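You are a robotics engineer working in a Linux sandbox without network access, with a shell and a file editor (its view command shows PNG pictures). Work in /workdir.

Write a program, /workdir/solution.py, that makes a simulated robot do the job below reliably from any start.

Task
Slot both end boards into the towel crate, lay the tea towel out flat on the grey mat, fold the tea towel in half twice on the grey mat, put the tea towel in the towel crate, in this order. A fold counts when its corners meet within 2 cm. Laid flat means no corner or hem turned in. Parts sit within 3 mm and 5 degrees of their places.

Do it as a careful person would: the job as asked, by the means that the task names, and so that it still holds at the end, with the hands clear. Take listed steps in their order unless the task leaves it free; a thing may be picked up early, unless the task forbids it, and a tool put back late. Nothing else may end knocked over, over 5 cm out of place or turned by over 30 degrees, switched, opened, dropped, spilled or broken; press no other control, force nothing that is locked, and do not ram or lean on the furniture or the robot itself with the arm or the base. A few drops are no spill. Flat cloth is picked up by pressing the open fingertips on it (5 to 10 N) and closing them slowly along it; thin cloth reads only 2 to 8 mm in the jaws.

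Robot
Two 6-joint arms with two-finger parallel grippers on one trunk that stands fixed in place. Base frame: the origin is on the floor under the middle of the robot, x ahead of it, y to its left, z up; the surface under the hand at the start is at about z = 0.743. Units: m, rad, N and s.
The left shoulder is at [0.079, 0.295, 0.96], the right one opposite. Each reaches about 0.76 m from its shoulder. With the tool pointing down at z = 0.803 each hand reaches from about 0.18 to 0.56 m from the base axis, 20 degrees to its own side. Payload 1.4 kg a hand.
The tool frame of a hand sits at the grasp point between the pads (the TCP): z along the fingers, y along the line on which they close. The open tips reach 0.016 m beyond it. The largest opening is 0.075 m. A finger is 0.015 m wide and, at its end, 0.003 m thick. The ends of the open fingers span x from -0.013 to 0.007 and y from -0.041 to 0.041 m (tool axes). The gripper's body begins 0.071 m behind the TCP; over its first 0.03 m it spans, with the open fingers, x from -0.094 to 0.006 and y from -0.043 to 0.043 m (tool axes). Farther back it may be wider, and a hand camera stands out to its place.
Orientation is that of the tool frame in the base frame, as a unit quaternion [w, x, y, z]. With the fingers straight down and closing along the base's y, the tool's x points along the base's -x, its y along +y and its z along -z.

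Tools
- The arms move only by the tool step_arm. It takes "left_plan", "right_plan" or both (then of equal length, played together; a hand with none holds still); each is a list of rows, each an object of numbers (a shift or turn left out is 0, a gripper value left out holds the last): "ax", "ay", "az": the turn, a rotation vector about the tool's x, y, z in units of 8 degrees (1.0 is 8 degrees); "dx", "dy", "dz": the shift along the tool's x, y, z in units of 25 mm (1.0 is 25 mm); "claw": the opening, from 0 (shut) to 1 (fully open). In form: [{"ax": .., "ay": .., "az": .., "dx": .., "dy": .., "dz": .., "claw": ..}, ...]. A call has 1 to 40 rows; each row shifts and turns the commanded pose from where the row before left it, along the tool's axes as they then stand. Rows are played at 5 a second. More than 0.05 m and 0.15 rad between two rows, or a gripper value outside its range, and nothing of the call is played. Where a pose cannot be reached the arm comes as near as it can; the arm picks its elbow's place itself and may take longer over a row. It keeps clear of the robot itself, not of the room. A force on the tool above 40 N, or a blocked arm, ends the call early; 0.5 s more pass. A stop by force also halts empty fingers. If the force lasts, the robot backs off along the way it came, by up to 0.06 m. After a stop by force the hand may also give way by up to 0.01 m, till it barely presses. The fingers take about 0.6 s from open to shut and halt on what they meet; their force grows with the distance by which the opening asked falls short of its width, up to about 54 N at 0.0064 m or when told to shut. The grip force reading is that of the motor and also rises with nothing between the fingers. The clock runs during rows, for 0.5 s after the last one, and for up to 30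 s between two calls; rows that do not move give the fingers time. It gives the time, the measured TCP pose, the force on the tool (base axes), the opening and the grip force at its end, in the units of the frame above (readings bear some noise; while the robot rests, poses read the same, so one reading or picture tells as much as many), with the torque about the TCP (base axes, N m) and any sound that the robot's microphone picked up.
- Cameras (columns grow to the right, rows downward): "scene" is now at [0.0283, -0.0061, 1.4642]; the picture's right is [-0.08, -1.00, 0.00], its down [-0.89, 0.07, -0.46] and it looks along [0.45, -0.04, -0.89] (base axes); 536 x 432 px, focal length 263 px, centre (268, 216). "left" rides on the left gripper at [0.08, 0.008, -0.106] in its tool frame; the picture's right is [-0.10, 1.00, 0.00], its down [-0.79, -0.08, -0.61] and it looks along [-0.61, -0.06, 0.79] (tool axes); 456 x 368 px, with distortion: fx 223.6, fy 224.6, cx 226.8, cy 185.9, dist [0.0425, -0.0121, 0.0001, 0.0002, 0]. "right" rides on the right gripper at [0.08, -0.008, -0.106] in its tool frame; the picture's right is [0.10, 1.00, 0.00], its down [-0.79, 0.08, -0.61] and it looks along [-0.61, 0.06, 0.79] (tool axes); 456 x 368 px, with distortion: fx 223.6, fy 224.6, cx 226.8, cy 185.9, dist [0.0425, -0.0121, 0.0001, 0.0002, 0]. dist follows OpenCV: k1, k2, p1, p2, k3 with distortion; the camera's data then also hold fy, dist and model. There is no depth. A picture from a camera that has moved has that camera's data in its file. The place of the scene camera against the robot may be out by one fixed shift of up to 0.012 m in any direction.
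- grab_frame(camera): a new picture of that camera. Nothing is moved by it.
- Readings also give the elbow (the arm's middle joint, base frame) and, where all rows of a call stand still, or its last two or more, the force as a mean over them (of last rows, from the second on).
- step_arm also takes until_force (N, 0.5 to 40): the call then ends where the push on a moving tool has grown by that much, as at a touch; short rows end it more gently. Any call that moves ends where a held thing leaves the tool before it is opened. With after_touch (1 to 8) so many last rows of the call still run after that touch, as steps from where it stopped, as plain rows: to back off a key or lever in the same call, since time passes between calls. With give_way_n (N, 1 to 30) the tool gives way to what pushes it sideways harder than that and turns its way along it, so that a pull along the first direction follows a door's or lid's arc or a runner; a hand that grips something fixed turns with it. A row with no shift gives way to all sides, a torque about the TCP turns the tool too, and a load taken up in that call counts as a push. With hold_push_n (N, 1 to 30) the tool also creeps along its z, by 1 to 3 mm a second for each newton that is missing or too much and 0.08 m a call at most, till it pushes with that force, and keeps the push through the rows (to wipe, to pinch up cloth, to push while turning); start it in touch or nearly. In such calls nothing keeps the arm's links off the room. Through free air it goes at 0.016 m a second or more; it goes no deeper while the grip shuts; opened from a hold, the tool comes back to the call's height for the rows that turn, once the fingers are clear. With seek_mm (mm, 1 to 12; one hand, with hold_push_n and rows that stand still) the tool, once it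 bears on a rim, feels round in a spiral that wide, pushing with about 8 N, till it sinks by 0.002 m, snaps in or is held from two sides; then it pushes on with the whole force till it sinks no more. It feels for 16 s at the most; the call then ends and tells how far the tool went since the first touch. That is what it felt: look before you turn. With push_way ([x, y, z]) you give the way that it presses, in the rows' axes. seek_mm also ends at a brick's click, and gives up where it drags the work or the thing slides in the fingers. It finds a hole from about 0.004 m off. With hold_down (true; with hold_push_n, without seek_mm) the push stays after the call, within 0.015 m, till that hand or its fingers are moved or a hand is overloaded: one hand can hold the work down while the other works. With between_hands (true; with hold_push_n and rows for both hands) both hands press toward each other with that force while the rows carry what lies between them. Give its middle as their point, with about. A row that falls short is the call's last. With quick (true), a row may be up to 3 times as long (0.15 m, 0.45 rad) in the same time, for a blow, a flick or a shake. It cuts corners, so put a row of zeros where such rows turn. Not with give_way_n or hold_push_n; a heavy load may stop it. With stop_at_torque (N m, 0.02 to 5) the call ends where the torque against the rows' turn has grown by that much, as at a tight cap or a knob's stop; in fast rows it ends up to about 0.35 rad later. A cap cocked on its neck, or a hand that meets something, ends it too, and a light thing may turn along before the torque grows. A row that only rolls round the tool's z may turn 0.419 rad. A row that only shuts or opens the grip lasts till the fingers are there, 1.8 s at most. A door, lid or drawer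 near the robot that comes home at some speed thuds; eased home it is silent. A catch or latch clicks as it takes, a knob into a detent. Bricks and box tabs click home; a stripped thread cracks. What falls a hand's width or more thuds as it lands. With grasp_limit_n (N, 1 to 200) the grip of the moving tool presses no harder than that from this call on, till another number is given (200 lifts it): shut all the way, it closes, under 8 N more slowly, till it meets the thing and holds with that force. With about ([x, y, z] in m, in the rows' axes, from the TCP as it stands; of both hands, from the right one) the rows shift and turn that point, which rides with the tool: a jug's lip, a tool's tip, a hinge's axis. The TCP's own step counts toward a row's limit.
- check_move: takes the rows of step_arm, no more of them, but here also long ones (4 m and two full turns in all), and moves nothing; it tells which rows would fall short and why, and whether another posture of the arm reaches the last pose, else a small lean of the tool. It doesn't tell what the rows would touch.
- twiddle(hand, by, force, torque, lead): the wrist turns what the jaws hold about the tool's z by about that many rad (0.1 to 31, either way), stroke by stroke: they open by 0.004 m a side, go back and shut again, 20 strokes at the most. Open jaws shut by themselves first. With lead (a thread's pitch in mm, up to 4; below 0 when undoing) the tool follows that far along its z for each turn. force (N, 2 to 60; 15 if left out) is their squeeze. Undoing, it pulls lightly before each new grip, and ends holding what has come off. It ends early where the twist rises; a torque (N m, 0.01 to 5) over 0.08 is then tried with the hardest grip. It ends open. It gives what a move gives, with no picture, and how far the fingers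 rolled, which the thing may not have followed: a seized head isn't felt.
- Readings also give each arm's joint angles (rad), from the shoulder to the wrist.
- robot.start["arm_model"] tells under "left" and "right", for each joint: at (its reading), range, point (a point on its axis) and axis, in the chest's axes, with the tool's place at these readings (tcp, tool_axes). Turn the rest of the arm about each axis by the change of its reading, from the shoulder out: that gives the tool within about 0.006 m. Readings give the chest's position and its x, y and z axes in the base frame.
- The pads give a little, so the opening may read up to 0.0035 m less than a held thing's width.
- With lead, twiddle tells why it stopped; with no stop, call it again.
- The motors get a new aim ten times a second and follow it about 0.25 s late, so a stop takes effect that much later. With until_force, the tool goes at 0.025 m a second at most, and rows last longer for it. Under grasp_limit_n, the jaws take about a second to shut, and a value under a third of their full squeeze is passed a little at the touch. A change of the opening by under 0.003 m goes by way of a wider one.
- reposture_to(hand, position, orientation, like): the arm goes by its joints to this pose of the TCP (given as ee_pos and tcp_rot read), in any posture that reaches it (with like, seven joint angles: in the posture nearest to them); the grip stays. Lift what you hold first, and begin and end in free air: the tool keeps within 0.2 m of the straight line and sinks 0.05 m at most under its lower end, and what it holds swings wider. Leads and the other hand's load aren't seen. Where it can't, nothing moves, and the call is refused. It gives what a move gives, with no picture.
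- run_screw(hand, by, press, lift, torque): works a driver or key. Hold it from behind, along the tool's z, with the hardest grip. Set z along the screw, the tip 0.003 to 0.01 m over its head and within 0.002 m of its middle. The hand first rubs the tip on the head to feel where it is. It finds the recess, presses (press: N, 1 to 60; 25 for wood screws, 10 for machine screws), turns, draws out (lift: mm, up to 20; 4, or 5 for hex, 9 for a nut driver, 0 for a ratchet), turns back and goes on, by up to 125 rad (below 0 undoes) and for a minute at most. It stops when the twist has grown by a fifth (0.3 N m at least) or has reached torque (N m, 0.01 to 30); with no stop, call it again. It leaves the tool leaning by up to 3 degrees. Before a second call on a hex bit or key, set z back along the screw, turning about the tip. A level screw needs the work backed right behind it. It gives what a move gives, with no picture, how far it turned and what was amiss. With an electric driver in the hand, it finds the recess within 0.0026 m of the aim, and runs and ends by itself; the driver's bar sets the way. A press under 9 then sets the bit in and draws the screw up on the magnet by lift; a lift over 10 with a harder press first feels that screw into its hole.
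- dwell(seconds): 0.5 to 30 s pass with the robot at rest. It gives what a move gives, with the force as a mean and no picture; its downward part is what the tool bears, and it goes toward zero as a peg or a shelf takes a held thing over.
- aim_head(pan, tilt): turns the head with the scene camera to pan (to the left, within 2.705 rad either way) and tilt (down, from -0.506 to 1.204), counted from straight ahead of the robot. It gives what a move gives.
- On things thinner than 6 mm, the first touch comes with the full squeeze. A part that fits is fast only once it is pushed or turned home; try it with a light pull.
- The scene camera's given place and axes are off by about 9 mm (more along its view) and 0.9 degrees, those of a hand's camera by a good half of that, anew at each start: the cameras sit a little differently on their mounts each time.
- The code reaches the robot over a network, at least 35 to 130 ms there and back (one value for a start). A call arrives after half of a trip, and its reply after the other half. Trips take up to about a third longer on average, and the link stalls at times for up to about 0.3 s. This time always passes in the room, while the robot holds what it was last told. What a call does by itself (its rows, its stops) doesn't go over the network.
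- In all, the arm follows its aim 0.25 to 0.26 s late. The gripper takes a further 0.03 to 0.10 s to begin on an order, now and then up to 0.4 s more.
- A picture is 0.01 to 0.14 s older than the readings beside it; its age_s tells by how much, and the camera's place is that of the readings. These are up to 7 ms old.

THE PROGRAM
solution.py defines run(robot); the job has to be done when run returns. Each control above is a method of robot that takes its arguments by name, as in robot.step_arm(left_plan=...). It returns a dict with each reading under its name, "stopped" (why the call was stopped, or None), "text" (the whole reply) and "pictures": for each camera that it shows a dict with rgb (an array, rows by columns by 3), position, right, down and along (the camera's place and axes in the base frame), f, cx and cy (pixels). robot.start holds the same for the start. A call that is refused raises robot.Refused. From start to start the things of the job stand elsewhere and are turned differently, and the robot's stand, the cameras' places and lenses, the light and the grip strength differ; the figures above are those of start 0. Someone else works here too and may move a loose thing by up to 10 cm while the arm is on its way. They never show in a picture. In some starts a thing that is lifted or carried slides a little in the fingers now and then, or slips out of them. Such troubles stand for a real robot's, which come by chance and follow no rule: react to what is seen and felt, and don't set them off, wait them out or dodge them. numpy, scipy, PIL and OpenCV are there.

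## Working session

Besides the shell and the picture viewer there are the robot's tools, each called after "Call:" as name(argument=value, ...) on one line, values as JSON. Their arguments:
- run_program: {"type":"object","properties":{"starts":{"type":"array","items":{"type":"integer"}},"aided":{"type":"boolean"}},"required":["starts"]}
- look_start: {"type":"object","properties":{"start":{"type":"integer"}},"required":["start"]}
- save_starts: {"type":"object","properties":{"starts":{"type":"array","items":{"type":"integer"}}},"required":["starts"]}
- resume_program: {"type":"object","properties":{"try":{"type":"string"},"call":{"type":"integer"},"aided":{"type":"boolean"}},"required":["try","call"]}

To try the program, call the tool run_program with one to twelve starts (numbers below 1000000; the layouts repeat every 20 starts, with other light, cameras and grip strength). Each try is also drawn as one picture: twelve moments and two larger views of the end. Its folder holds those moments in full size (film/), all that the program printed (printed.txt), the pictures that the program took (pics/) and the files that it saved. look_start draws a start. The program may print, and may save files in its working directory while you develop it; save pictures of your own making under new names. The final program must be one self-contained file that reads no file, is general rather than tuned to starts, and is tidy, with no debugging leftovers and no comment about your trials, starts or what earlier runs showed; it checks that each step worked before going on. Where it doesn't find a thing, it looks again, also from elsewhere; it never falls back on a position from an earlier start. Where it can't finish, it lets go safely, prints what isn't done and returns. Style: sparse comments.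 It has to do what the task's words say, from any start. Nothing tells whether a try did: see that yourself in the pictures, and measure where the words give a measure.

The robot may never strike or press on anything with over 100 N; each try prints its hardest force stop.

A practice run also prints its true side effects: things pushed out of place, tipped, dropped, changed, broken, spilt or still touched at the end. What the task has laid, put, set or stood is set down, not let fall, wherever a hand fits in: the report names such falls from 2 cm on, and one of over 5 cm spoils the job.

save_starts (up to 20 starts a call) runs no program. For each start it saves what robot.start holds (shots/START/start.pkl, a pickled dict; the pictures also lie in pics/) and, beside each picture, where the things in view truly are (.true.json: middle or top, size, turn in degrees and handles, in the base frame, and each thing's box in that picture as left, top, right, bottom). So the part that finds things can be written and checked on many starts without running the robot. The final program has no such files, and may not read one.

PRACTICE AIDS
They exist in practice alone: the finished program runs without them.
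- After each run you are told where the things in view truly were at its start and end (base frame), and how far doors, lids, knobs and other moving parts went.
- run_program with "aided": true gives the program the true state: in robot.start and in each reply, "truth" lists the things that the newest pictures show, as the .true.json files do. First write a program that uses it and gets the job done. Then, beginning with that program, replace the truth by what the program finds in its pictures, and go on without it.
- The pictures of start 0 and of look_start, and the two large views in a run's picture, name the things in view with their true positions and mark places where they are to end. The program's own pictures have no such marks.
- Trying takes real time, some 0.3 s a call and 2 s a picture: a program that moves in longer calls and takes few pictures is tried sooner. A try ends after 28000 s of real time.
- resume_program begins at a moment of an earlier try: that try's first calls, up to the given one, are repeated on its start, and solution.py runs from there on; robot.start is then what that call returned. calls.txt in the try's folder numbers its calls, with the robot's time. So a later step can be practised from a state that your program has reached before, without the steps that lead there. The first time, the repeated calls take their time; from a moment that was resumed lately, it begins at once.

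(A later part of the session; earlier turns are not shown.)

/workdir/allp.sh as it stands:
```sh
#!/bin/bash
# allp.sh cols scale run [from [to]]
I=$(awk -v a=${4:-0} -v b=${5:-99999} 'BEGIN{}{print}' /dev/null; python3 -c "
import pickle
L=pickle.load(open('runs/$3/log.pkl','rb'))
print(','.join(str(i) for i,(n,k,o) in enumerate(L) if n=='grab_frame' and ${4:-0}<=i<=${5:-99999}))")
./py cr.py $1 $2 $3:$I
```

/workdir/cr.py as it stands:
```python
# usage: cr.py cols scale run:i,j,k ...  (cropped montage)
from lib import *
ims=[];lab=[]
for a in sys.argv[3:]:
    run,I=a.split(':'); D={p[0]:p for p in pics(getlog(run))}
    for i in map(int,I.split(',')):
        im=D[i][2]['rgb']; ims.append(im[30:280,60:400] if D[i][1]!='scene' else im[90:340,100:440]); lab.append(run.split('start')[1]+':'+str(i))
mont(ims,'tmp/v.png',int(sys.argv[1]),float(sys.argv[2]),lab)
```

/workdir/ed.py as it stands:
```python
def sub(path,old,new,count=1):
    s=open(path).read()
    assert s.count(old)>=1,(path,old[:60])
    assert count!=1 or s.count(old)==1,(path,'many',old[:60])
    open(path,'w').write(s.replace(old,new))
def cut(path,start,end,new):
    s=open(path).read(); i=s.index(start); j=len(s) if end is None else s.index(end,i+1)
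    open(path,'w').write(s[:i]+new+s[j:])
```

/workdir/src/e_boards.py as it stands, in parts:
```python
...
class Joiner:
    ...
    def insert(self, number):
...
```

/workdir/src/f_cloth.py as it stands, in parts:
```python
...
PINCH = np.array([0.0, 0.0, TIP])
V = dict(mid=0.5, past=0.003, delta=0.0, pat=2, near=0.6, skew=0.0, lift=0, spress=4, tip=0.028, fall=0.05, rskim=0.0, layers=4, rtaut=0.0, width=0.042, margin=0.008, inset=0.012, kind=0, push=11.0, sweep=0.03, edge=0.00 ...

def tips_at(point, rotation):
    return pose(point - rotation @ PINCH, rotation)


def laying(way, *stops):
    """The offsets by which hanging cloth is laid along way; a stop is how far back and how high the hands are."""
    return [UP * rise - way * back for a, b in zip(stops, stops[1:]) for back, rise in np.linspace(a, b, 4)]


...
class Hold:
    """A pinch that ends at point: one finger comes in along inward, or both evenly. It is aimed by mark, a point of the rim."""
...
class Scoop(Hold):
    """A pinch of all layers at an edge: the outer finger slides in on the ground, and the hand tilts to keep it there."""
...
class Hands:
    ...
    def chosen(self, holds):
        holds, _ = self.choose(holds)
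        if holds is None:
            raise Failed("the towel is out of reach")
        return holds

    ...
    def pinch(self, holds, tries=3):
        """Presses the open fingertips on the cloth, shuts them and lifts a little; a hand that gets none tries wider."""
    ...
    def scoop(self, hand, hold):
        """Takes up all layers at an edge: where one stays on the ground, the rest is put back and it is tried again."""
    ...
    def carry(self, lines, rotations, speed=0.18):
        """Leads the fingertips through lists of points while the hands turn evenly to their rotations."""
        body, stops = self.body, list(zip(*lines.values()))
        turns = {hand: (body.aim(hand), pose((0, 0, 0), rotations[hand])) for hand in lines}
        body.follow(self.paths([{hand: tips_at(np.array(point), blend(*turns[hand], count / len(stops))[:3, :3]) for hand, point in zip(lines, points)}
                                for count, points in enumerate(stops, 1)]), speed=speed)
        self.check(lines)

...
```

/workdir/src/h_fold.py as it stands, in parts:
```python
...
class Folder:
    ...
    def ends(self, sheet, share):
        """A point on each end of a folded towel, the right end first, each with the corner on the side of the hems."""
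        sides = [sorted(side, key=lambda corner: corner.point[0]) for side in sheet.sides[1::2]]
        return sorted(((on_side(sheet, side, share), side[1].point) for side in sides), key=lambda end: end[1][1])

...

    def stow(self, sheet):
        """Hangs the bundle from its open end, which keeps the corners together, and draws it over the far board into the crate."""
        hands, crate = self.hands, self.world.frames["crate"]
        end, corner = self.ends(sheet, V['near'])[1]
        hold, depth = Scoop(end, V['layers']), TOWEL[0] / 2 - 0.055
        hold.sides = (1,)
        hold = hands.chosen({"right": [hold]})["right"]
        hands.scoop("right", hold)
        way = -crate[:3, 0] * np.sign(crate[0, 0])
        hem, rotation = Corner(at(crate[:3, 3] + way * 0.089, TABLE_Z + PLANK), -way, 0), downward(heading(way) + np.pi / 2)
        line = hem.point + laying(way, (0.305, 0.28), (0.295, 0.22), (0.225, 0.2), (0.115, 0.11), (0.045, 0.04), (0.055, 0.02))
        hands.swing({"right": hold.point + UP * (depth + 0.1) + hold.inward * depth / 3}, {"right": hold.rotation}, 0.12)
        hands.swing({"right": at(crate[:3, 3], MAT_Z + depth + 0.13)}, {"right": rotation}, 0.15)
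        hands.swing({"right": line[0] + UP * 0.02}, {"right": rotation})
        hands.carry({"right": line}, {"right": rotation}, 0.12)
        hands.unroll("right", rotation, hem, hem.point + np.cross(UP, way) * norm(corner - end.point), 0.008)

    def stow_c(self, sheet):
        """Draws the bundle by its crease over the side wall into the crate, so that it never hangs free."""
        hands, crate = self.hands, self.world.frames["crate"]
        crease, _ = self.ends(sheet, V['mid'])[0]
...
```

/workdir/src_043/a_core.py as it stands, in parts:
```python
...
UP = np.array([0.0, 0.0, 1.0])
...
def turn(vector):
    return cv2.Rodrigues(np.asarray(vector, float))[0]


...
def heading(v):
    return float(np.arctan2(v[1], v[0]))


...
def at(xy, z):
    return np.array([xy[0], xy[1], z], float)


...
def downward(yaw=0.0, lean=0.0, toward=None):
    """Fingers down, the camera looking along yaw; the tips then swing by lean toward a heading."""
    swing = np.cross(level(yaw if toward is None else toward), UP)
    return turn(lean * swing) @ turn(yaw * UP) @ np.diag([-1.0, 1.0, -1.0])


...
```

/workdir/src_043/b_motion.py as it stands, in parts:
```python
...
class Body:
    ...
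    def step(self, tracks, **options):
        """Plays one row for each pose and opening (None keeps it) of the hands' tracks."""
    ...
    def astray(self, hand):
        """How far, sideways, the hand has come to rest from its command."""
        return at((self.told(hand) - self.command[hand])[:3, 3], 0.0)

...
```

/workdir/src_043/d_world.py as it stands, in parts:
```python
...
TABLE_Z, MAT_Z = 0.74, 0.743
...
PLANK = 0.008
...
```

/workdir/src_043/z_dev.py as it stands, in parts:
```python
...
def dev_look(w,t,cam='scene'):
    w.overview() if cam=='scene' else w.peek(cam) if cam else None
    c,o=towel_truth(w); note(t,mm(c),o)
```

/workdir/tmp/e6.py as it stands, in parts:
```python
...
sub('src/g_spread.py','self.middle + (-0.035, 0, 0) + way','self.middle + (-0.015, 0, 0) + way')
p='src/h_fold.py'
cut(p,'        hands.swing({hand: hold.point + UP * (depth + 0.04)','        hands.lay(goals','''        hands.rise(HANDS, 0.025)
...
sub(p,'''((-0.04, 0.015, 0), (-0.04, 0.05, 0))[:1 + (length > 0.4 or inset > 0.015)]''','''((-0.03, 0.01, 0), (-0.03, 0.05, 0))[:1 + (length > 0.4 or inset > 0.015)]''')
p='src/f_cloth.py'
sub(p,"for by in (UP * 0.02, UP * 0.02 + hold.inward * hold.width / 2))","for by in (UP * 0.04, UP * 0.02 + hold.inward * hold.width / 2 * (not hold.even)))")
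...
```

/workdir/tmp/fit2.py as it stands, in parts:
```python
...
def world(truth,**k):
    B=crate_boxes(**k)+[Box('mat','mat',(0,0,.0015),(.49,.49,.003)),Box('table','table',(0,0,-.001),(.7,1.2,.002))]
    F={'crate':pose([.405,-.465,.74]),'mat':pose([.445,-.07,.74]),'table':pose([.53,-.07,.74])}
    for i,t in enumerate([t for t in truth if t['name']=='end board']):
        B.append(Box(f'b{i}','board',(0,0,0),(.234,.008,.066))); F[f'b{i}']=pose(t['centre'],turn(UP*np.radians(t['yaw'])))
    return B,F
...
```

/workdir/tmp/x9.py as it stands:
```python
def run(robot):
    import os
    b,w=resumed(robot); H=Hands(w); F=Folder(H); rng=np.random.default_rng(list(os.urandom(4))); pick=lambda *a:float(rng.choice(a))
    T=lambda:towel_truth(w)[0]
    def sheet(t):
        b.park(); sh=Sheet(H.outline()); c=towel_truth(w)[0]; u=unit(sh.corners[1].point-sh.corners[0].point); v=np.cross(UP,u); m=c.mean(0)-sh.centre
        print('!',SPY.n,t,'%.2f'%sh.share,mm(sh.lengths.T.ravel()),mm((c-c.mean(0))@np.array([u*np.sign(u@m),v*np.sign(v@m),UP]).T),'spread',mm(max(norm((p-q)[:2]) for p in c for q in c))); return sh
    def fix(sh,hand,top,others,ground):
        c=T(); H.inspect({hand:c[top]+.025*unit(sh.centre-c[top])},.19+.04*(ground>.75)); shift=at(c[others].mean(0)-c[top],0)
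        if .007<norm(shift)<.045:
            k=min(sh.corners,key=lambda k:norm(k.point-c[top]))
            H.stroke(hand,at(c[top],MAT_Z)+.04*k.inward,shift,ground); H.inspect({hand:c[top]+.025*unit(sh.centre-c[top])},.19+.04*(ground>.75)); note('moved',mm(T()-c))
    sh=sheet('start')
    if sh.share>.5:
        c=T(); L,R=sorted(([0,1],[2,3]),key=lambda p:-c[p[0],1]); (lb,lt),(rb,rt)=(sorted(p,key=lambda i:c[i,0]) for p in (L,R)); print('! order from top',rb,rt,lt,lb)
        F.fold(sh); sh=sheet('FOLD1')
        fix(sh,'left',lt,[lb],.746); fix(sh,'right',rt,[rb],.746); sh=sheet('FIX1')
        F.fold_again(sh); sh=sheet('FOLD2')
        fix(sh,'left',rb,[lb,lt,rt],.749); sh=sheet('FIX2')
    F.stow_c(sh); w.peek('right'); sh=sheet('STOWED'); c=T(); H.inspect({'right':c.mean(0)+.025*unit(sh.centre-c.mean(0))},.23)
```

```bash
cd /workdir && cat src/d_world.py
```

```text
# ---------------------------------------------------------------- the things of the job

TABLE_Z, MAT_Z = 0.74, 0.743
MAT = 0.49
TABLE = np.array([1.2, 0.7])
CRATE = np.array([0.358, 0.252, 0.06])
PLANK = 0.008
SLOT_X = 0.165
BOARD = np.array([0.234, 0.008, 0.066])
BOARDS = ("first board", "second board")
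REST = np.array([0.14, 0.08, 0.02])
TOWEL = np.array([0.438, 0.308])
BALL = np.array([unit(way) for way in itertools.product((-1, 0, 1), repeat=3)])


def furniture():
    boxes = [Box("table", "table", (0, 0, -0.001), (*TABLE, 0.002)),
             Box("mat", "mat", (0, 0, 0.0015), (MAT, MAT, 0.003)),
             Box("crate", "wood", (0, 0, PLANK / 2), (*CRATE[:2], PLANK)),
             Box("rest", "wood", (0, 0, REST[2] / 2), REST),
             *(Box(part, "board", (0, 0, 0), BOARD) for part in BOARDS)]
    for side in (-1, 1):
        boxes.append(Box("crate", "wood", (0, side * (CRATE[1] - PLANK) / 2, CRATE[2] / 2), (CRATE[0], PLANK, CRATE[2])))
        for x in (-SLOT_X - 0.0088, -SLOT_X + 0.0088, SLOT_X - 0.0088, SLOT_X + 0.0088):
            centre = (x, side * (CRATE[1] / 2 - 1.5 * PLANK), (CRATE[2] + PLANK) / 2)
            boxes.append(Box("crate", "wood", centre, (0.0075, PLANK, CRATE[2] - PLANK), fine=True))
    return boxes


def finger_ends(width):
    return np.array([[0.007, side * (width / 2 + 0.0015), 0.0135] for side in (-1, 1)])


def hand_outline(width):
    """Points along the outer edges of the fingers, the gripper's body and the camera, in the tool frame."""
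    tip, half = (0, 0.003, TIP), np.array([0, width / 2, 0])
    lines = [np.linspace(half + tip + np.array([x, 0, 0]), half + root, 12)
             for x, root in ((0.007, (0, 0.032, -0.056)), (-0.008, (-0.08, 0.012, -0.056)), (0, (-0.04, 0.03, -0.056)))]
    lines += [np.linspace((-0.094, 0, -0.071), (-0.094, 0.045, -0.071), 5), np.linspace((0.1, 0.022, -0.09), (0.115, 0.022, -0.115), 4)]
    points = np.vstack([*lines, np.linspace((0, 0, TIP), half + tip, 6)])
    return np.vstack([points, points * (1, -1, 1)])


def gripper_mask(view, mount, width):
    """Where the hand's own fingers and body show in its camera."""
    mask = np.zeros(view.rgb.shape[:2], np.uint8)
    shapes = [[(x, y, z) for x, z in ((-0.004, -0.055), (-0.07, -0.055), (-0.02, -0.14)) for y in (-0.07, 0.07)]]
    for side in (-1, 1):
        outline = [(0.006, 0, TIP), (0.006, 0.004, TIP), (-0.013, 0, TIP), (-0.001, 0.019, -0.02), (-0.004, 0.032, -0.056),
                   (-0.004, 0, -0.056), (-0.08, 0, -0.056)]
        shapes.append([(x, side * (width / 2 + y), z) for x, y, z in outline])
    for shape in shapes:
        cv2.fillConvexPoly(mask, cv2.convexHull(np.int32(view.project(np.array(shape), mount).round())), 1)
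    return cv2.dilate(mask, np.ones((3, 3)))


def find_fingertips(views, mount, width):
    """Pixels of both fingertips: the fingers are what stays dark in all pictures of a hand's camera."""
    brightest = np.max([view.smooth.max(2) for view in views], axis=0)
    tips = []
    for column, row in np.int32(views[0].project(finger_ends(width), mount)):
        window = brightest[row - 40:row + 60, column - 45:column + 45]
        finger, ground = np.percentile(window[-20:], 15), np.percentile(window[15:50], 25)
        fine = cv2.resize(window, None, fx=4, fy=4, interpolation=cv2.INTER_LINEAR)
        labels, count = ndimage.label(fine < (finger + ground) / 2)
        if count == 0 or ground < finger + 25:
            return None
        rows, columns = np.nonzero(labels == np.bincount(labels[-80:].ravel(), minlength=2)[1:].argmax() + 1)
        end = rows < rows.min() + 12
        tips.append((np.array([columns[end].mean(), rows.min()]) + 0.5) / 4 - 0.5 + (column - 45, row - 40))
    return np.array(tips)


def largest(mask):
    labels, count = ndimage.label(mask)
    return labels == np.bincount(labels.ravel())[1:].argmax() + 1 if count else np.zeros(mask.shape, bool)


def disc(radius):
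    return cv2.getStructuringElement(cv2.MORPH_ELLIPSE, (2 * int(radius) + 1,) * 2)


def morph(mask, operation, radius):
    return cv2.morphologyEx(mask.astype(np.uint8), operation, disc(radius)) > 0


def hull(mask):
    return cv2.fillConvexPoly(np.zeros(mask.shape, np.uint8), cv2.convexHull(cv2.findNonZero(mask.astype(np.uint8))), 1) > 0


def wooden(rgb):
    return (rgb[..., 1] > 1.25 * rgb[..., 2]) & (rgb[..., 0] > 50)


def reddish(rgb):
    return (rgb[..., 0] > 1.17 * rgb[..., 1] + 5) & (rgb[..., 1] < 1.17 * rgb[..., 2])


class Chart:
    """A picture redrawn as seen from straight above; rows run along x and columns along y."""

    def __init__(self, view, z, centre, size, step):
        self.z, self.step = z, step
        self.origin = np.asarray(centre)[:2] - np.asarray(size) / 2
        cells = np.stack(np.indices(np.int32(np.broadcast_to(size, 2) / step)), -1)
        self.points = self.point(cells)
        self.pixels = view.project(self.points).clip(-9, 9999)
        self.rgb = sample(view.smooth, self.pixels)
        self.seen = sample(view.hidden, self.pixels, cv2.BORDER_CONSTANT, 1) == 0

    def point(self, cells):
        xy = self.origin + self.step * np.asarray(cells, float)
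        return np.concatenate([xy, np.full_like(xy[..., :1], self.z)], -1)

    def cell(self, points):
        return (np.asarray(points)[..., :2] - self.origin) / self.step

    def frame(self, mask, area, spread=1.8):
        """The frame of the rectangle round a region of about that area, its x along the longer side."""
        if not 1 / spread < mask.sum() * self.step ** 2 / area < spread:
            return None
        corners = cv2.boxPoints(cv2.minAreaRect(np.float32(self.points[mask][:, :2])))
        side = max(np.diff(corners[:3], axis=0), key=norm)
        return pose(at(corners.mean(0), TABLE_Z), turn(UP * wrap(heading(side), np.pi)))


class World:
    """Where the things are, and pictures whose cameras have been placed against them."""

    SLIDING = np.array([1, 1, 0, 0, 0, 4.0])

    def __init__(self, body):
        self.body = body
        self.boxes = furniture()
        self.frames = {}
        self.head = np.eye(4)
        self.mount = {}

    def refine(self, view, loose, reaches, sway=np.zeros((6, 6)), fixed=(), mount=np.eye(4)):
        """Fits loose parts (with the spread of each freedom) and the camera (with the root of its covariance)."""
        carrier = view.pose @ inverse(mount)

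        def arrange(values):
            frames = dict(self.frames)
            for part, by in zip(loose, values[6:].reshape(-1, 6)):
                by = by * loose[part]
                frames[part] = frames[part] @ pose(by[:3], turn(by[3:]))
            return frames, nudged(carrier, sway @ values[:6]) @ mount

        boxes = [box for box in self.boxes if box.part in self.frames]
        values, doubt, matches = align(view, boxes, arrange, 6 + 6 * len(loose), (*loose, *fixed), reaches)
        return Fit(*arrange(values), sway @ values[:6], sway @ doubt[:6, :6] @ sway.T, matches)

    def survey(self):
        """Finds the table, the mat and the crate, and sets the scene camera right against them."""
        self.body.park()
        for pan, tilt in ((0.0, 1.1), (-0.2, 1.0), (0.2, 1.0), (0.0, 1.2)):
            self.body.state = self.body.robot.aim_head(pan=pan, tilt=tilt)
            if self.find_furniture(self.body.look("scene")):
                return
        raise Failed("the mat and the crate are not to be seen")

    def find_furniture(self, view):
        rgb = Chart(view, TABLE_Z, (0.55, 0), (0.9, 1.6), 0.004).rgb + 4
        blueness = np.log(rgb[..., 2] / rgb[..., 0])
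        blue = largest(morph((blueness > np.percentile(blueness, 90) - 0.14) & (rgb[..., 2] > 100), cv2.MORPH_OPEN, 1))
        if not blue.any():
            return False
        view.smooth *= np.float32(COLOURS["table"] / np.median(rgb[blue] - 4, axis=0))
        chart = Chart(view, TABLE_Z, (0.55, 0), (0.9, 1.6), 0.004)
        table = hull(blue)
        dark = largest(morph(table & (chart.rgb.max(2) < 135) & ~wooden(chart.rgb), cv2.MORPH_OPEN, 2))
        found = {"table": chart.frame(table, TABLE.prod()), "mat": chart.frame(dark, MAT ** 2)}
        if any(frame is None for frame in found.values()):
            return False
        self.frames.update(found)
        if not self.find_wood(view):
            return False
        loose = dict.fromkeys(("table", "mat", "crate"), 0.03 * self.SLIDING)
        fit = self.refine(view, loose, (14, 7, 3, 2), np.diag([0.008] * 3 + [0.012] * 3))
        self.frames, self.head = fit.frames, inverse(view.told) @ fit.camera
        return min(fit.share("mat"), fit.share("crate")) > 0.4

    def find_wood(self, view):
        """Roughly places the crate and the board rest: the two wooden things on the table."""
        high, low = (Chart(view, TABLE_Z + z, (0.55, 0), (0.9, 1.6), 0.004) for z in (0.035, 0.012))
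        on_table = self.within("table", low.points, TABLE / 2 + 0.008)
        crate = high.frame(largest(morph(wooden(high.rgb) & on_table, cv2.MORPH_OPEN, 4)), CRATE[:2].prod())
        if crate is None:
            return False
        self.frames["crate"] = crate
        rest = wooden(low.rgb) & self.within("table", low.points, TABLE / 2 - 0.015) & ~self.within("crate", low.points, CRATE[:2] / 2 + 0.07)
        rest = largest(morph(morph(rest, cv2.MORPH_OPEN, 1), cv2.MORPH_CLOSE, 6))
        rest = low.frame(rest, 0.7 * REST[:2].prod(), spread=2.5)
        if rest is not None:
            self.frames["rest"] = rest
        return True

    def find_crate(self, view):
        if self.find_wood(view):
            fit = self.refine(view, {"crate": 0.03 * self.SLIDING}, (10, 5, 3, 2))
            self.frames = fit.frames
            if fit.share("crate") > 0.3:
                return
        raise Failed("the crate is not to be seen")

    @staticmethod
    def cover(view, points):
        if apply(inverse(view.pose), points)[:, 2].min() > 0.01:
            cv2.fillConvexPoly(view.hidden, cv2.convexHull(np.int32(view.project(points).clip(-3000, 3000))), 1)

    def cover_arms(self, view, hands):
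        for hand in hands:
            for *centre, radius in self.body.arms[hand].balls(self.body.tool(hand), self.body.width(hand)):
                self.cover(view, centre + 1.1 * radius * BALL)

    def off_things(self, tool, width):
        """How far a hand stays from the walls of the crate and from the boards."""
        points = apply(tool, hand_outline(width))
        gaps = []
        for box in self.boxes:
            if box.part in self.frames and box.half[2] > 0.005 and not box.fine:
                beyond = np.abs(apply(inverse(self.frames[box.part]), points) - box.centre) - box.half
                gaps.append((np.linalg.norm(np.maximum(beyond, 0), axis=1) + np.minimum(beyond.max(1), 0)).min())
        return min(gaps)

    def within(self, part, points, half):
        return (np.abs(apply(inverse(self.frames[part]), points)[..., :2]) < half).all(-1)

    def balance(self, view):
        """Takes the colour cast out of a picture by the mat and the table in it."""
        pixels = np.stack(np.meshgrid(*(np.arange(2, n, 6) for n in view.rgb.shape[1::-1])), -1).reshape(-1, 2)
        pixels = pixels[view.hidden[pixels[:, 1], pixels[:, 0]] == 0]
        points = view.on_level(pixels, TABLE_Z)
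        expected = np.where(self.within("mat", points, MAT / 2)[:, None], COLOURS["mat"], COLOURS["table"])
        gains = np.log(expected / (view.smooth[pixels[:, 1], pixels[:, 0]] + 1))[self.within("table", points, TABLE / 2)]
        gain = np.zeros(3)
        for radius in (0.4, 0.2, 0.12):
            near = np.abs(gains - gain).max(1, initial=0) < radius
            if near.sum() > 30:
                gain = np.median(gains[near], axis=0)
        view.smooth *= np.float32(np.exp(gain))

    def overview(self):
        view = self.body.look("scene")
        view.pose = view.told @ self.head
        self.cover_arms(view, HANDS)
        self.balance(view)
        return view

    def peek(self, hand):
        return self.place(hand, self.body.look(hand), self.body.told(hand), self.body.width(hand), [OTHER[hand]])

    def place(self, hand, view, told, width, others=()):
        """Finds where a hand's camera was from the furniture it shows, and lets the arm learn from that."""
        drift, mount = self.body.drift[hand], self.mount[hand]
        view.pose = drift.true(told) @ mount
        view.hidden = gripper_mask(view, mount, width)
        self.cover_arms(view, others)
        self.balance(view)
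        uncovered = view.hidden
        view.hidden = uncovered | morph(reddish(view.smooth), cv2.MORPH_DILATE, 14)
        fit = self.refine(view, {"crate": 0.002 * self.SLIDING}, (22, 11, 5, 3, 2)[2 * drift.settled:],
                          np.linalg.cholesky(drift.covariance(told)), ("mat", "table"), mount)
        view.hidden = uncovered
        view.agreement = fit.share()
        if fit.count() > 50 and fit.share() > 0.45:
            drift.learn(told, fit.change, fit.doubt)
            view.pose = fit.camera
        return view

    def calibrate(self):
        """Shows each hand's camera the mat from several postures."""
        body, shots = self.body, {hand: [] for hand in HANDS}
        stances = [(0.33, 0.30, 0.97, -0.2, 0.0), (0.50, 0.27, 0.92, -1.3, 0.2), (0.42, 0.17, 0.92, 0.8, 0.0),
                   (0.36, 0.19, 0.92, -1.6, 0.1), (0.50, 0.17, 0.92, -0.2, 0.3), (0.48, 0.44, 0.92, 0.0, 0.0), (0.36, 0.44, 0.92, 0.2, 0.0)]
        for number, (x, y, z, yaw, lean) in enumerate(stances):
            body.travel({hand: body.in_reach(hand, pose((x, SIDE[hand] * y, z), downward(SIDE[hand] * yaw, lean, -0.6 * SIDE[hand])))
                         for hand in HANDS}, width=OPENING)
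            for hand in HANDS:
                shots[hand].append((body.look(hand), body.told(hand), body.width(hand)))
            if number >= 5 and all([self.find_mount(hand, shots[hand]) for hand in HANDS]):
                break
        for hand in HANDS:
            self.find_drift(hand, shots[hand])

    def find_drift(self, hand, shots):
        """Fits the pictures in turn, from other guesses for the wrist's error till they agree well."""
        body, trials = self.body, []
        for number, wrist in enumerate(itertools.product((0.0, 0.06, -0.06), repeat=2)):
            body.drift[hand] = Drift(body.arms[hand], wrist)
            first = (number + 1) % len(shots)
            trials.append((np.mean([self.place(hand, *shot).agreement for shot in shots[first:] + shots[:first]]), body.drift[hand]))
            if trials[-1][0] > 0.72:
                break
        note('drift', hand, [round(float(t[0]), 2) for t in trials])
        body.drift[hand] = max(trials, key=lambda trial: trial[0])[1]
        body.drift[hand].settled = True

    def find_mount(self, hand, shots):
        view, told, width = shots[0]
        mount = self.mount[hand] = inverse(told) @ view.told
        tips = find_fingertips([shot[0] for shot in shots], mount, width)
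        if tips is None:
            return False
        spread = np.repeat([0.005, 0.008], 3)
        fit = optimize.least_squares(
            lambda v: np.r_[(view.project(finger_ends(width), nudged(mount, v * spread)) - tips).ravel() / 0.3, v], np.zeros(6))
        if fit.cost < 20:
            self.mount[hand] = nudged(mount, fit.x * spread)
        return fit.cost < 20
```

```bash
cd /workdir && cat > tmp/e.py <<'EOF'
from ed import *
cut('src/h_fold.py','    def stow(self, sheet):',None,'''    def stow(self, sheet):
        """Draws the bundle by its crease over the side wall into the crate, so that it never hangs free."""
        hands, crate = self.hands, self.world.frames["crate"]
        crease, _ = self.ends(sheet, 0.5)[0]
        hold = Scoop(crease, 4)
        hold.sides = (-1,)
        hold = hands.chosen({"right": [hold]})["right"]
        hands.scoop("right", hold)
        way = crate[:3, 1] * np.sign(crate[:3, 1] @ (crate[:3, 3] - hold.point))
        end, upright = at(crate[:3, 3] + way * 0.099, TABLE_Z + PLANK), downward(heading(way) + np.pi / 2)
        leaning = turn(0.34 * np.cross(way, UP)) @ upright
        hands.carry({"right": end + laying(way, (0.39, 0.03), (0.33, 0.04), (0.27, 0.08), (0.18, 0.08))}, {"right": upright}, 0.08)
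        dev_look(self.world, 'over', 'right')
        hands.carry({"right": end + laying(way, (0.16, 0.075), (0.08, 0.035), (0.025, 0.02))}, {"right": leaning}, 0.06)
        dev_look(self.world, 'in', 'right')
        end -= 0.7 * self.body.astray("right")
        steps = [(0.012, 0.016, None), (0, 0.014, None), (0, 0.012, None), (0, 0.01, None), (0.002, 0.012, 0.012), (0.006, 0.014, 0.02),
                 (0.006, 0.016, None), (0.008, 0.03, None), (0.016, 0.05, None), (0.03, 0.08, None)]
        self.body.step({"right": [(tips_at(end + UP * rise - way * back, leaning), width) for back, rise, width in steps]})
''')
EOF
python3 -c "import sys;sys.path.insert(0,'.');exec(open('tmp/e.py').read())" && sed -i 's/F.stow_c(sh)/F.stow(sh)/' tmp/x9.py && ./mkres tmp/x9.py 042_start1:72
```

```text
(no output)
```

Call:
resume_program(try="042_start1", call=329, aided=true)

```text
start 1: the program ran to its end; ended at 666 s after 23 calls; force stops 0; side effects: none; picture: runs/045_start1/film.png
truly, at the start (base frame, m): end board middle [0.223, 0.329, 0.778], turned -82.0 degrees; end board middle [0.273, 0.336, 0.778], turned -82.0 degrees; tea towel middle [0.498, 0.309, 0.759], its own corners [[0.451, 0.386, 0.741], [0.403, 0.274, 0.741], [0.595, 0.3, 0.741], [0.554, 0.376, 0.741]], 24% lying open; grey mat top [0.445, -0.07, 0.743], turned -90.0 degrees; towel crate top [0.405, -0.465, 0.748], turned -90.0 degrees; board rest middle [0.248, 0.332, 0.75], turned -82.0 degrees
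truly, at the end (base frame, m): end board middle [0.234, -0.469, 0.781], turned 90.0 degrees; end board middle [0.564, -0.473, 0.781], turned -90.0 degrees; tea towel middle [0.398, -0.476, 0.752], its own corners [[0.48, -0.365, 0.755], [0.481, -0.364, 0.758], [0.476, -0.384, 0.755], [0.472, -0.401, 0.759]], 27% lying open; grey mat top [0.445, -0.07, 0.743], turned -90.0 degrees; towel crate top [0.4, -0.47, 0.748], turned -91.0 degrees; towel crate middle [0.4, -0.47, 0.77], turned -91.0 degrees; board rest middle [0.247, 0.332, 0.75], turned -82.0 degrees
! 2 start 0.26 [216, 222, 169, 159] [[2, 0, -2], [3, 1, 0], [4, 2, 2], [-9, -3, 1]] spread 14
! 21 STOWED 0.27 [213, 224, 173, 163] [[14, 2, -2], [15, 3, 1], [-6, -1, -2], [-23, -4, 2]] spread 38
wall 114 cpu 1
```

```bash
cd /workdir && tail -4 runs/045_start1/out.txt && ./allp.sh 3 1.0 045_start1 14 30; cat replay.py tmp/insp.py tmp/looks.py; cat tmp/x5.py
```

```text
[13 647s] scooped 420 0
[15 653s] over [[476, -194, 750], [477, -194, 752], [476, -211, 749], [473, -227, 750]] 0.23
[17 657s] in [[485, -348, 770], [484, -349, 780], [480, -352, 765], [477, -366, 760]] 0.23
! 21 STOWED 0.27 [213, 224, 173, 163] [[14, 2, -2], [15, 3, 1], [-6, -1, -2], [-23, -4, 2]] spread 38
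# goto(i) restores the state at picture i of a run and gives its localised view
from lib import *
SRC=['src/a_core.py','src/b_motion.py','src/c_edges.py','src/d_world.py']
def load_all(g):
    load_src(g,*sorted(glob.glob('src/[a-y]_*.py')))
    g['note']=lambda *a:print(*a); g['truth_of']=g['nearest_corner']=g['dev_look']=lambda *n:[]
    g['mm']=lambda a:np.int32(np.round(np.array(a)*1000)).tolist()
class Replay:
    class Refused(Exception): pass
    def __init__(s,L): s.L=L; s.n=0; s.start=L[0][2]
    def grab_frame(s,camera): return s.L[s.n][2]
    def aim_head(s,**k): return s.state
def rebuild(g,run):
    L=getlog(run); R=Replay(L)
    if 'arm_model' not in R.start: R.start['arm_model']=pickle.load(open('shots/0/start.pkl','rb'))['arm_model']
    b=g['Body'](R); w=g['World'](b); b.park=lambda *a:None
    try: C=pickle.load(open(f'runs/{run}/cals.pkl','rb'))
    except FileNotFoundError: C={}
    def goto(i,look=True):
        j=i
        while 'left_ee_pos' not in L[j][2]: j-=1
        R.state=b.state=L[j][2]; R.n=i
        if C:
            c=C[max([k for k in C if k<=i] or [min(C)])]
            w.frames=dict(c['frames']); w.head=c['head']; w.mount=c['mount']
            for h,(v,d) in c['drift'].items(): D=b.drift[h]; D.values=v; D.doubt=d; D.settled=True; b.command[h]=c['command'][h]
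        if L[i][0]!='grab_frame' or not look: return
        cam=L[i][1]['camera']
        return w.overview() if cam=='scene' else w.peek(cam)
    return L,b,w,goto
# usage: insp.py cols scale run:from-to ...   rectified close-ups round the true corners
from replay import *
load_all(globals()); note=lambda *a:None
def true_frame(w):
    m=w.frames['mat']; h=heading(m[:3,0]); return m@pose([0,0,0],turn(UP*(wrap(h,np.pi/2)-h)))@pose([-.445,.07,-.74])
ims=[];lab=[]
for a in sys.argv[3:]:
    run,r=a.split(':'); lo,hi=map(int,r.split('-')); L,b,w,goto=rebuild(globals(),run)
    for i in range(lo,min(hi,len(L))):
        if L[i][0]!='grab_frame' or L[i][1]['camera']=='scene': continue
        v=goto(i)
        if v.pose[2,2]>-.9: continue
        t=[t for t in L[i][2]['truth'] if t['name']=='tea towel']
        if not t: continue
        C=apply(true_frame(w),t[0]['own_corners']); P=C[np.linalg.norm((C-v.pose[:3,3])[:,:2],axis=1).argmin()]; C=C[np.linalg.norm(C-P,axis=1)<.08]; C=C[C[:,2].argsort()]
        ch=Chart(v,C[-1,2]-.002,C.mean(0)+.03*unit(at(v.pose[:3,3]-C.mean(0),0)),(.16,.16),.0005); im=np.uint8(sample(v.rgb,ch.pixels)).copy()
        for n,c in enumerate(C): cv2.circle(im,tuple(np.int32(ch.cell(v.on_level(v.project(c),ch.z))[::-1])),4,(0,255,0) if n==len(C)-1 else (0,0,255) if n==0 else (255,255,0),1)
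        ims.append(im[::-1,::-1].copy()); lab.append(run.split('start')[1]+':'+str(i))
mont(ims,'tmp/v.png',int(sys.argv[1]),float(sys.argv[2]),lab)
# usage: looks.py cols scale tag run...   rectified scene pictures at notes with that tag
from replay import *
import re
load_all(globals()); note=lambda *a:None
ims=[];lab=[]
for run in sys.argv[4:]:
    L,b,w,goto=rebuild(globals(),run)
    for l in open(f'runs/{run}/out.txt'):
        m=re.match(r'\[(\d+) \d+s\] (%s)'%sys.argv[3],l)
        if not m: continue
        i=int(m[1])
        while L[i][0]!='grab_frame' or L[i][1]['camera']!='scene': i-=1
        v=goto(i); ch=Chart(v,CLOTH_Z,w.frames['mat'][:3,3],(.52,.62),.002)
        ims.append(np.uint8(ch.rgb.clip(0,255))[::-1,::-1].copy()); lab.append(run.split('start')[1]+':'+str(i))
mont(ims,'tmp/v.png',int(sys.argv[1]),float(sys.argv[2]),lab)

def run(robot):
    b=Body(robot); w=World(b); w.survey(); w.calibrate(); J=Joiner(w)
    rng=np.random.default_rng(seed()); pick=lambda *a:float(rng.choice(a))
    for _ in range(10):
        try:
            if J.advance(): print('! BOARDS DONE',round(SPY.time)); break
        except Failed as e:
            note('failed',e)
            try: J.put_down()
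            except Failed as e: note('failed again',e); b.jaws({h:.075 for h in HANDS}); J.hand=None
    H=Hands(w); S=Spreader(H); F=Folder(H)
    T=lambda:towel_truth(w)[0]
    def sheet(t):
        b.park(); sh=Sheet(H.outline()); c,o=towel_truth(w); u=unit(sh.corners[1].point-sh.corners[0].point); v=np.cross(UP,u); m=c.mean(0)-sh.centre
        D=np.linalg.norm((c[:,None]-c)[...,:2],axis=2); sh.gaps=D[0,1],D[2,3],D.max()
        note(t,'%.2f'%sh.share,o,[round(k.quality,1) for k in sh.corners],mm(sh.lengths.T.ravel()),mm((c-c.mean(0))@np.array([u*np.sign(u@m),v*np.sign(v@m),UP]).T),'gaps',mm(sh.gaps),'dent',mm(sh.dent(TOWEL)[0])); return sh
    def fix(sh,hand,top,others,ground,extra=0):
        c=T(); shift=at(c[others].mean(0)-c[top],0)+extra
        if .007<norm(shift)<.045:
            k=min(sh.corners,key=lambda k:norm(k.point-c[top]))
            H.stroke(hand,at(c[top],MAT_Z)+.04*k.inward,shift,ground); H.inspect({hand:c[top]+.04*unit(sh.centre-c[top])}); note('moved',mm(T()-c))
    tidies=0; stop=min(SPY.time+560,900)
    while SPY.time<stop:
        try:
            sh=sheet('look')
            V.update(kind=pick(0,0,1),press=pick(4,8),lift=pick(0,1),spress=pick(2,5),tip=pick(.022,.035),plough=pick(0,.003),delta=pick(0,.008),pat=pick(1,3))
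            good=[k.quality>.3 for k in sh.corners]; hem=good[0] and good[1] or good[2] and good[3]
            off=max(norm(k.point-d.point) for k,d in zip(sh.corners,sh.due(TOWEL)))
            if sh.share>.95 and all(good) and (off<.012 or tidies>3):
                note('FLAT',{k:V[k] for k in('plough','delta','pat')}); tidies=0
                c=T(); L,R=sorted(([0,1],[2,3]),key=lambda p:-c[p[0],1]); (lb,lt),(rb,rt)=(sorted(p,key=lambda i:c[i,0]) for p in (L,R))
                F.fold(sh); sh=sheet('FOLD1'); c=T()
                H.inspect({h:c[k]+.04*unit(sh.centre-c[k]) for h,k in zip(HANDS,(lt,rt))})
                fix(sh,'left',lt,[lb],.746); fix(sh,'right',rt,[rb],.746,V['delta']*unit(at(c[lb]-c[rb],0))); sh=sheet('FIX1')
                if max(sh.gaps[:2])>.03: continue
                F.fold_again(sh); sh=sheet('FOLD2'); c=T().mean(0); H.inspect({'left':c+.04*unit(sh.centre-c)}); b.park(['left'])
                if sh.gaps[2]>.05: continue
                F.stow(sh); w.peek('right'); sh=sheet('STOWED'); c=T().mean(0); H.inspect({'right':c+.04*unit(sh.centre-c)},.23); print('! END',round(SPY.time),mm(sh.gaps[2])); break
            elif tidies<4 and (sh.share>.88 and sum(good)>1 or sh.share>.8 and not hem):
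                note('TIDY',{k:V[k] for k in('lift','spress','tip')}); tidies+=1; S.tidy(sh)
            elif sh.share>.62 or sh.lengths.max()>.4 and sh.square>.1:
                note('RELAY',{k:V[k] for k in('kind','press')}); tidies=0; S.relay(sh)
            else: tidies=0; S.open_up(sh.outline)
        except Failed as e:
            note('failed',e)
            try: S.put_down()
            except Failed as e: note('failed again',e); b.jaws({h:.05 for h in HANDS})
    b.park(); w.overview()
```

View /workdir/tmp/v.png

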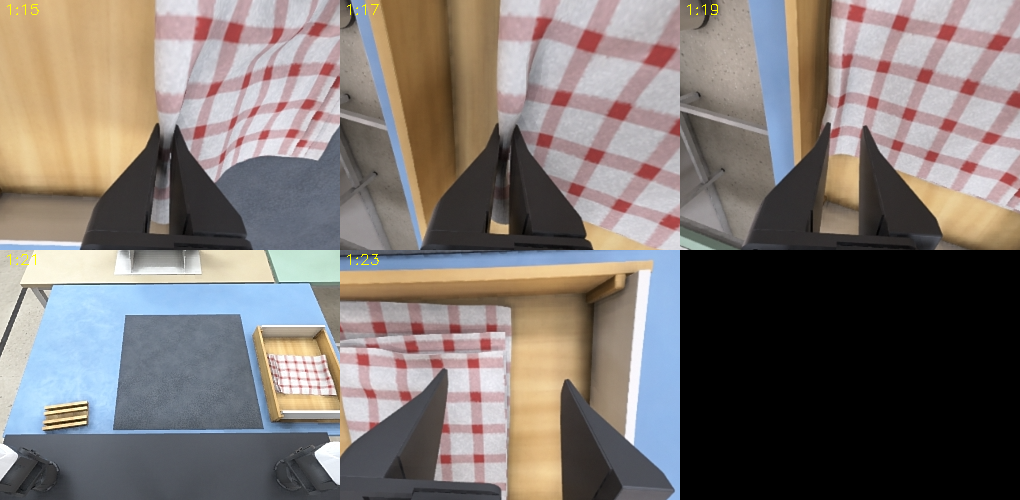

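```bash
cd /workdir && cat >> src/h_fold.py <<'EOF'

    def stow_g(self, sheet):
        """Draws the bundle by its crease over the side wall into the crate, so that it never hangs free."""
        hands, crate = self.hands, self.world.frames["crate"]
        crease, _ = self.ends(sheet, 0.5)[0]
        hold = Hold(crease.point + V['rim4'] * crease.inward, np.cross(UP, crease.inward), V['w4'], crease, even=True)
        hold.sides, hold.push = (1,), V['p4']
        hold = hands.chosen({"right": [hold]})["right"]
        hands.pinch({"right": hold})
        dev_look(self.world, 'pinched', 'right')
        way = crate[:3, 1] * np.sign(crate[:3, 1] @ (crate[:3, 3] - hold.point))
        end, upright = at(crate[:3, 3] + way * 0.099, TABLE_Z + PLANK), downward(heading(way))
        hands.carry({"right": end + laying(way, (0.39, 0.03), (0.33, 0.04), (0.27, 0.08), (0.18, 0.08))}, {"right": upright}, 0.08)
        dev_look(self.world, 'over', 'right')
        hands.carry({"right": end + laying(way, (0.16, 0.075), (0.08, 0.035), (0.025, 0.02))}, {"right": upright}, 0.06)
        dev_look(self.world, 'in', 'right')
        end -= 0.7 * self.body.astray("right")
        steps = [(0.012, 0.016, None), (0, 0.014, None), (0, 0.012, None), (0, 0.01, None), (0, 0.01, 0.02), (0, 0.01, 0.05),
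                 (0, 0.016, None), (0, 0.03, None), (0.005, 0.05, None), (0.01, 0.08, None)]
        self.body.step({"right": [(tips_at(end + UP * rise - way * back, upright), width) for back, rise, width in steps]})
EOF
cat tmp/t4.py; cat mkres; cat fake.py
```

```text
from fake import *
load_all(globals()); note=lambda *a:print('   ',*a) if a[0] in('goal','relay') else None
for run in sys.argv[1:]:
  L,b,w,goto,R=fake_world(globals(),run); t=time.time(); m=w.frames['mat'][:3,3]; print('=====',run,m)
  J=Joiner(w)
  for p,s in zip(BOARDS,J.slots()): w.frames[p]=shifted(s,UP*(BOARD[2]/2-SEAT))
  H=Hands(w); S=Spreader(H); F=Folder(H); H.aim=lambda *a:None; H.tauten=lambda *a:H.span() if a else .38
  fo=lambda c,*a:fake_outline(globals(),w,m[:2]+c,*a)
  H.close_up=lambda *a:fo((0,.5),(.1,.1))
  g=H.gather
  def gather(h,hold): print('    lean',round(np.degrees(np.arccos(-hold.rotation[2,2]))),hold.sides,mm(hold.point)); g(h,hold)
  H.gather=gather
  def tr(name,f):
    print(name); b.park()
    try: return f()
    except Failed as e: print('   FAILED',e)
  o=H.outline(); Q=[fo((0,.22),(.1,.3),.5),fo((-.02,.02),(.22,.3))]; H.outline=lambda:Q.pop(0)
  tr('open',lambda:S.open_up(o))
  sh=Sheet(fo((.02,.01),(.3,.44))); tr('relay',lambda:S.relay(sh))
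  sh=Sheet(fo((-.015,.005),(.3,.44),0.02)); tr('away',lambda:S.relay(sh))
  for d in sh.due(TOWEL):
    h=HANDS[int(d.point[1]<sh.centre[1])]
    for V['lift'] in (0,1): tr('untuck %s'%mm(d.point),lambda:S.untuck(h,sh.outline,d))
    tr('insp',lambda:H.inspect({h:d.point+.06*d.inward})); tr('draw',lambda:H.stroke(h,d.point+.08*d.inward,-.06*d.inward))
  tr('1',lambda:F.fold(sh)); c=np.array((-.045,-.005)); a=.33
  s2=Sheet(fo(c,(.15,.44),a)); far=sorted(sorted(s2.corners,key=lambda k:-k.point@level(a))[:2],key=lambda k:-k.point[1])
  def fix(h,k,z,e=0): H.inspect({h:k.point},.19+e); H.stroke(h,k.point+.04*k.inward,-.01*k.inward,z)
  for h,k in zip(HANDS,far): tr('fix',lambda:fix(h,k,.746))
  tr('2',lambda:F.fold_again(s2)); tr('fix',lambda:fix('left',far[0],.749))
  s3=Sheet(fo(c+level(a+np.pi/2)[:2]*.11,(.15,.22),a))
  tr('stow',lambda:F.stow_c(s3))
  tr('fix',lambda:fix('right',Corner(w.frames['crate'][:3,3]+(-.085,-.075,0),level(.8),1),.754,.04))
  print(R.rows/5,time.time()-t)
#!/usr/bin/env python3
# usage: mkres tmp/xN.py run:call ...   (embeds the calibrations of those moments)
import sys,pickle,subprocess,numpy as np
def L(x):
    if isinstance(x,dict): return {k:L(v) for k,v in x.items()}
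    if isinstance(x,(tuple,list)): return [L(v) for v in x]
    return x.tolist() if isinstance(x,np.ndarray) else x
out=[]
for a in sys.argv[2:]:
    r,n=a.split(':'); n=int(n); C=pickle.load(open(f'runs/{r}/cals.pkl','rb')); log=pickle.load(open(f'runs/{r}/log.pkl','rb'))
    st=[o for _,_,o in log[:n+1] if 'left_ee_pos' in o][-1]
    out.append((st['time'],L(C[n]),{k:L(v) for k,v in st.items() if k not in('pictures','truth','text','arm_model')}))
open('tmp/_res.py','w').write('\n_RES='+repr(out)+'''
def resumed(robot):
    st=robot.dwell(seconds=.5)
    for k,v in st.items(): robot.start.setdefault(k,v)
    _,c,_=min(_RES,key=lambda r:abs(r[0]-st['time']))
    b=Body(robot); b.state=st; w=World(b); restore(w,c); return b,w
''')
subprocess.run(['./mkall','tmp/_res.py',sys.argv[1]])
# kinematic stand-in for the robot, to catch crashes before a run
from replay import *
def fake_world(g,run='013_start1'):
    L,b,w,goto=rebuild(g,run); pose,turn,Rot=g['pose'],g['turn'],g['Rotation']
    goto(3,False); b.command={h:b.told(h) for h in g['HANDS']}; w.survey(); del b.park
    class F:
        class Refused(Exception): pass
        rows=0; held=.002
        def step_arm(s,**kw):
            st=dict(b.state); st['stopped']=None; TT={}; said=0
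            assert len({len(v) for k,v in kw.items() if 'plan' in k})==1
            for h in g['HANDS']:
                T=b.told(h); TT[h]=[T]
                for r in kw.get(h+'_plan',[]):
                    d=np.array([r.get(k,0) for k in('dx','dy','dz')])*.025; a=np.radians(8)*np.array([r.get(k,0) for k in('ax','ay','az')])
                    assert np.linalg.norm(d)<.05*(1+2*('quick' in kw)) and np.linalg.norm(a)<.15*(1+2*('quick' in kw)),(d,a)
                    T=T@pose(d,turn(a)); TT[h].append(T)
                    if 'claw' in r: st[h+'_grip_width']=max(r['claw']*.075,s.held); st[h+'_grip_force']=50*(r['claw']==0)
                    A=b.arms[h]; wd=st[h+'_grip_width']; e=(A.room(T),A.off_trunk(T,wd),w.off_things(b.drift[h].true(T),wd) if s.held<.005 else 1)
                    if (e[0]<.02 or min(e)<0) and said<2: said+=1; print('  tight',sys._getframe(3).f_code.co_name,sys._getframe(4).f_code.co_name,h,T[:3,3].round(3),np.round(e,3))
                x,y,z,ww=Rot.from_matrix(T[:3,:3]).as_quat(); st[h+'_tcp_rot']=[ww,x,y,z]; st[h+'_ee_pos']=T[:3,3].tolist()
            B=[np.array([b.arms[h].balls(T,0.02) for T in TT[h]]) for h in g['HANDS']]
            if g['apart'](*B).min()<.01: print('  arms close',*[sys._getframe(k).f_code.co_name for k in (4,5,6)],g['apart'](*B).min().round(3))
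            s.rows+=max(map(len,TT.values()))+3
            return st
        def grab_frame(s,camera): return [o for n,kw,o in L if n=='grab_frame' and kw['camera']==camera][0]
    b.robot=F()
    return L,b,w,goto,b.robot
def fake_outline(g,w,centre,size,angle=0):
    v=w.overview(); c=g['Chart'](v,g['CLOTH_Z'],(.5,-.07),(.78,1.2),.002); c.seen[:]=True
    q=(c.points-g['at'](centre,0))@g['turn'](g['UP']*angle); q=q[...,:2]+np.array(size)/2
    m=((q>0)&(q<size)).all(-1); st=(np.abs((q/.0375)%1-.5)<.13).sum(-1)
    c.rgb[:]=(88,95,101); c.rgb[m]=np.array([(215,215,210),(200,140,140),(170,60,60)])[st[m]]
    return g['Outline'](c)
```

```bash
cd /workdir && cat > tmp/e.py <<'EOF'
from ed import *
sub('src/h_fold.py',"hold.sides, hold.push = (1,), V['p4']","hold.sides, hold.push = (-1,), V['p4']")
sub('src/h_fold.py',"downward(heading(way))\n","downward(heading(-way) - 0.3)\n")
sub('src/f_cloth.py',"V = dict(mid","V = dict(rim4=0.007, w4=0.05, p4=11.0, mid")
EOF
python3 -c "import sys;sys.path.insert(0,'.');exec(open('tmp/e.py').read())" && sed -i 's/F.stow(sh)/F.stow_g(sh)/' tmp/x9.py && sed -i 's/F.stow_c/F.stow_g/' tmp/t4.py && ./py tmp/t4.py 040_start12 | tail -12; ./mkres tmp/x9.py 042_start1:72
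```

```text
untuck [599, 156, 745]
insp
draw
1
fix
fix
2
    lean 0 (-1,) [478, -222, 743]
fix
stow
fix
490.0 18.769875288009644
```

Call:
resume_program(try="042_start1", call=329, aided=true)

```text
start 1: the program ran to its end; ended at 671 s after 18 calls; force stops 0; side effects: none; picture: runs/046_start1/film.png
truly, at the start (base frame, m): end board middle [0.223, 0.329, 0.778], turned -82.0 degrees; end board middle [0.273, 0.336, 0.778], turned -82.0 degrees; tea towel middle [0.498, 0.309, 0.759], its own corners [[0.451, 0.386, 0.741], [0.403, 0.274, 0.741], [0.595, 0.3, 0.741], [0.554, 0.376, 0.741]], 24% lying open; grey mat top [0.445, -0.07, 0.743], turned -90.0 degrees; towel crate top [0.405, -0.465, 0.748], turned -90.0 degrees; board rest middle [0.248, 0.332, 0.75], turned -82.0 degrees
truly, at the end (base frame, m): end board middle [0.234, -0.469, 0.781], turned 90.0 degrees; end board middle [0.564, -0.473, 0.781], turned -90.0 degrees; tea towel middle [0.399, -0.451, 0.758], its own corners [[0.455, -0.357, 0.754], [0.468, -0.359, 0.751], [0.484, -0.354, 0.76], [0.491, -0.386, 0.753]], 22% lying open; grey mat top [0.445, -0.07, 0.743], turned -90.0 degrees; towel crate top [0.4, -0.47, 0.748], turned -91.0 degrees; towel crate middle [0.4, -0.47, 0.77], turned -91.0 degrees; board rest middle [0.247, 0.332, 0.75], turned -82.0 degrees
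! 2 start 0.26 [216, 222, 169, 159] [[2, 0, -2], [3, 1, 0], [4, 2, 2], [-9, -3, 1]] spread 14
! 16 STOWED 0.21 [165, 186, 140, 159] [[5, -20, 0], [4, -7, -3], [11, 9, 6], [-21, 18, -1]] spread 46
wall 138 cpu 1
```

```bash
cd /workdir && tail -6 runs/046_start1/out.txt && ./allp.sh 3 1.0 046_start1 3 30
```

```text
! 2 start 0.26 [216, 222, 169, 159] [[2, 0, -2], [3, 1, 0], [4, 2, 2], [-9, -3, 1]] spread 14
[7 651s] pinch {'right': ([401, -47], -160, 0.05, 0.0, 'c3:207', 0.0019)}
[8 651s] pinched [[383, 168, 749], [384, 169, 751], [384, 169, 753], [387, 153, 753]] 0.24
[10 657s] over [[474, -188, 745], [475, -188, 747], [475, -185, 749], [477, -216, 749]] 0.19
[12 660s] in [[448, -337, 811], [460, -339, 810], [477, -336, 817], [484, -356, 788]] 0.19
! 16 STOWED 0.21 [165, 186, 140, 159] [[5, -20, 0], [4, -7, -3], [11, 9, 6], [-21, 18, -1]] spread 46
```

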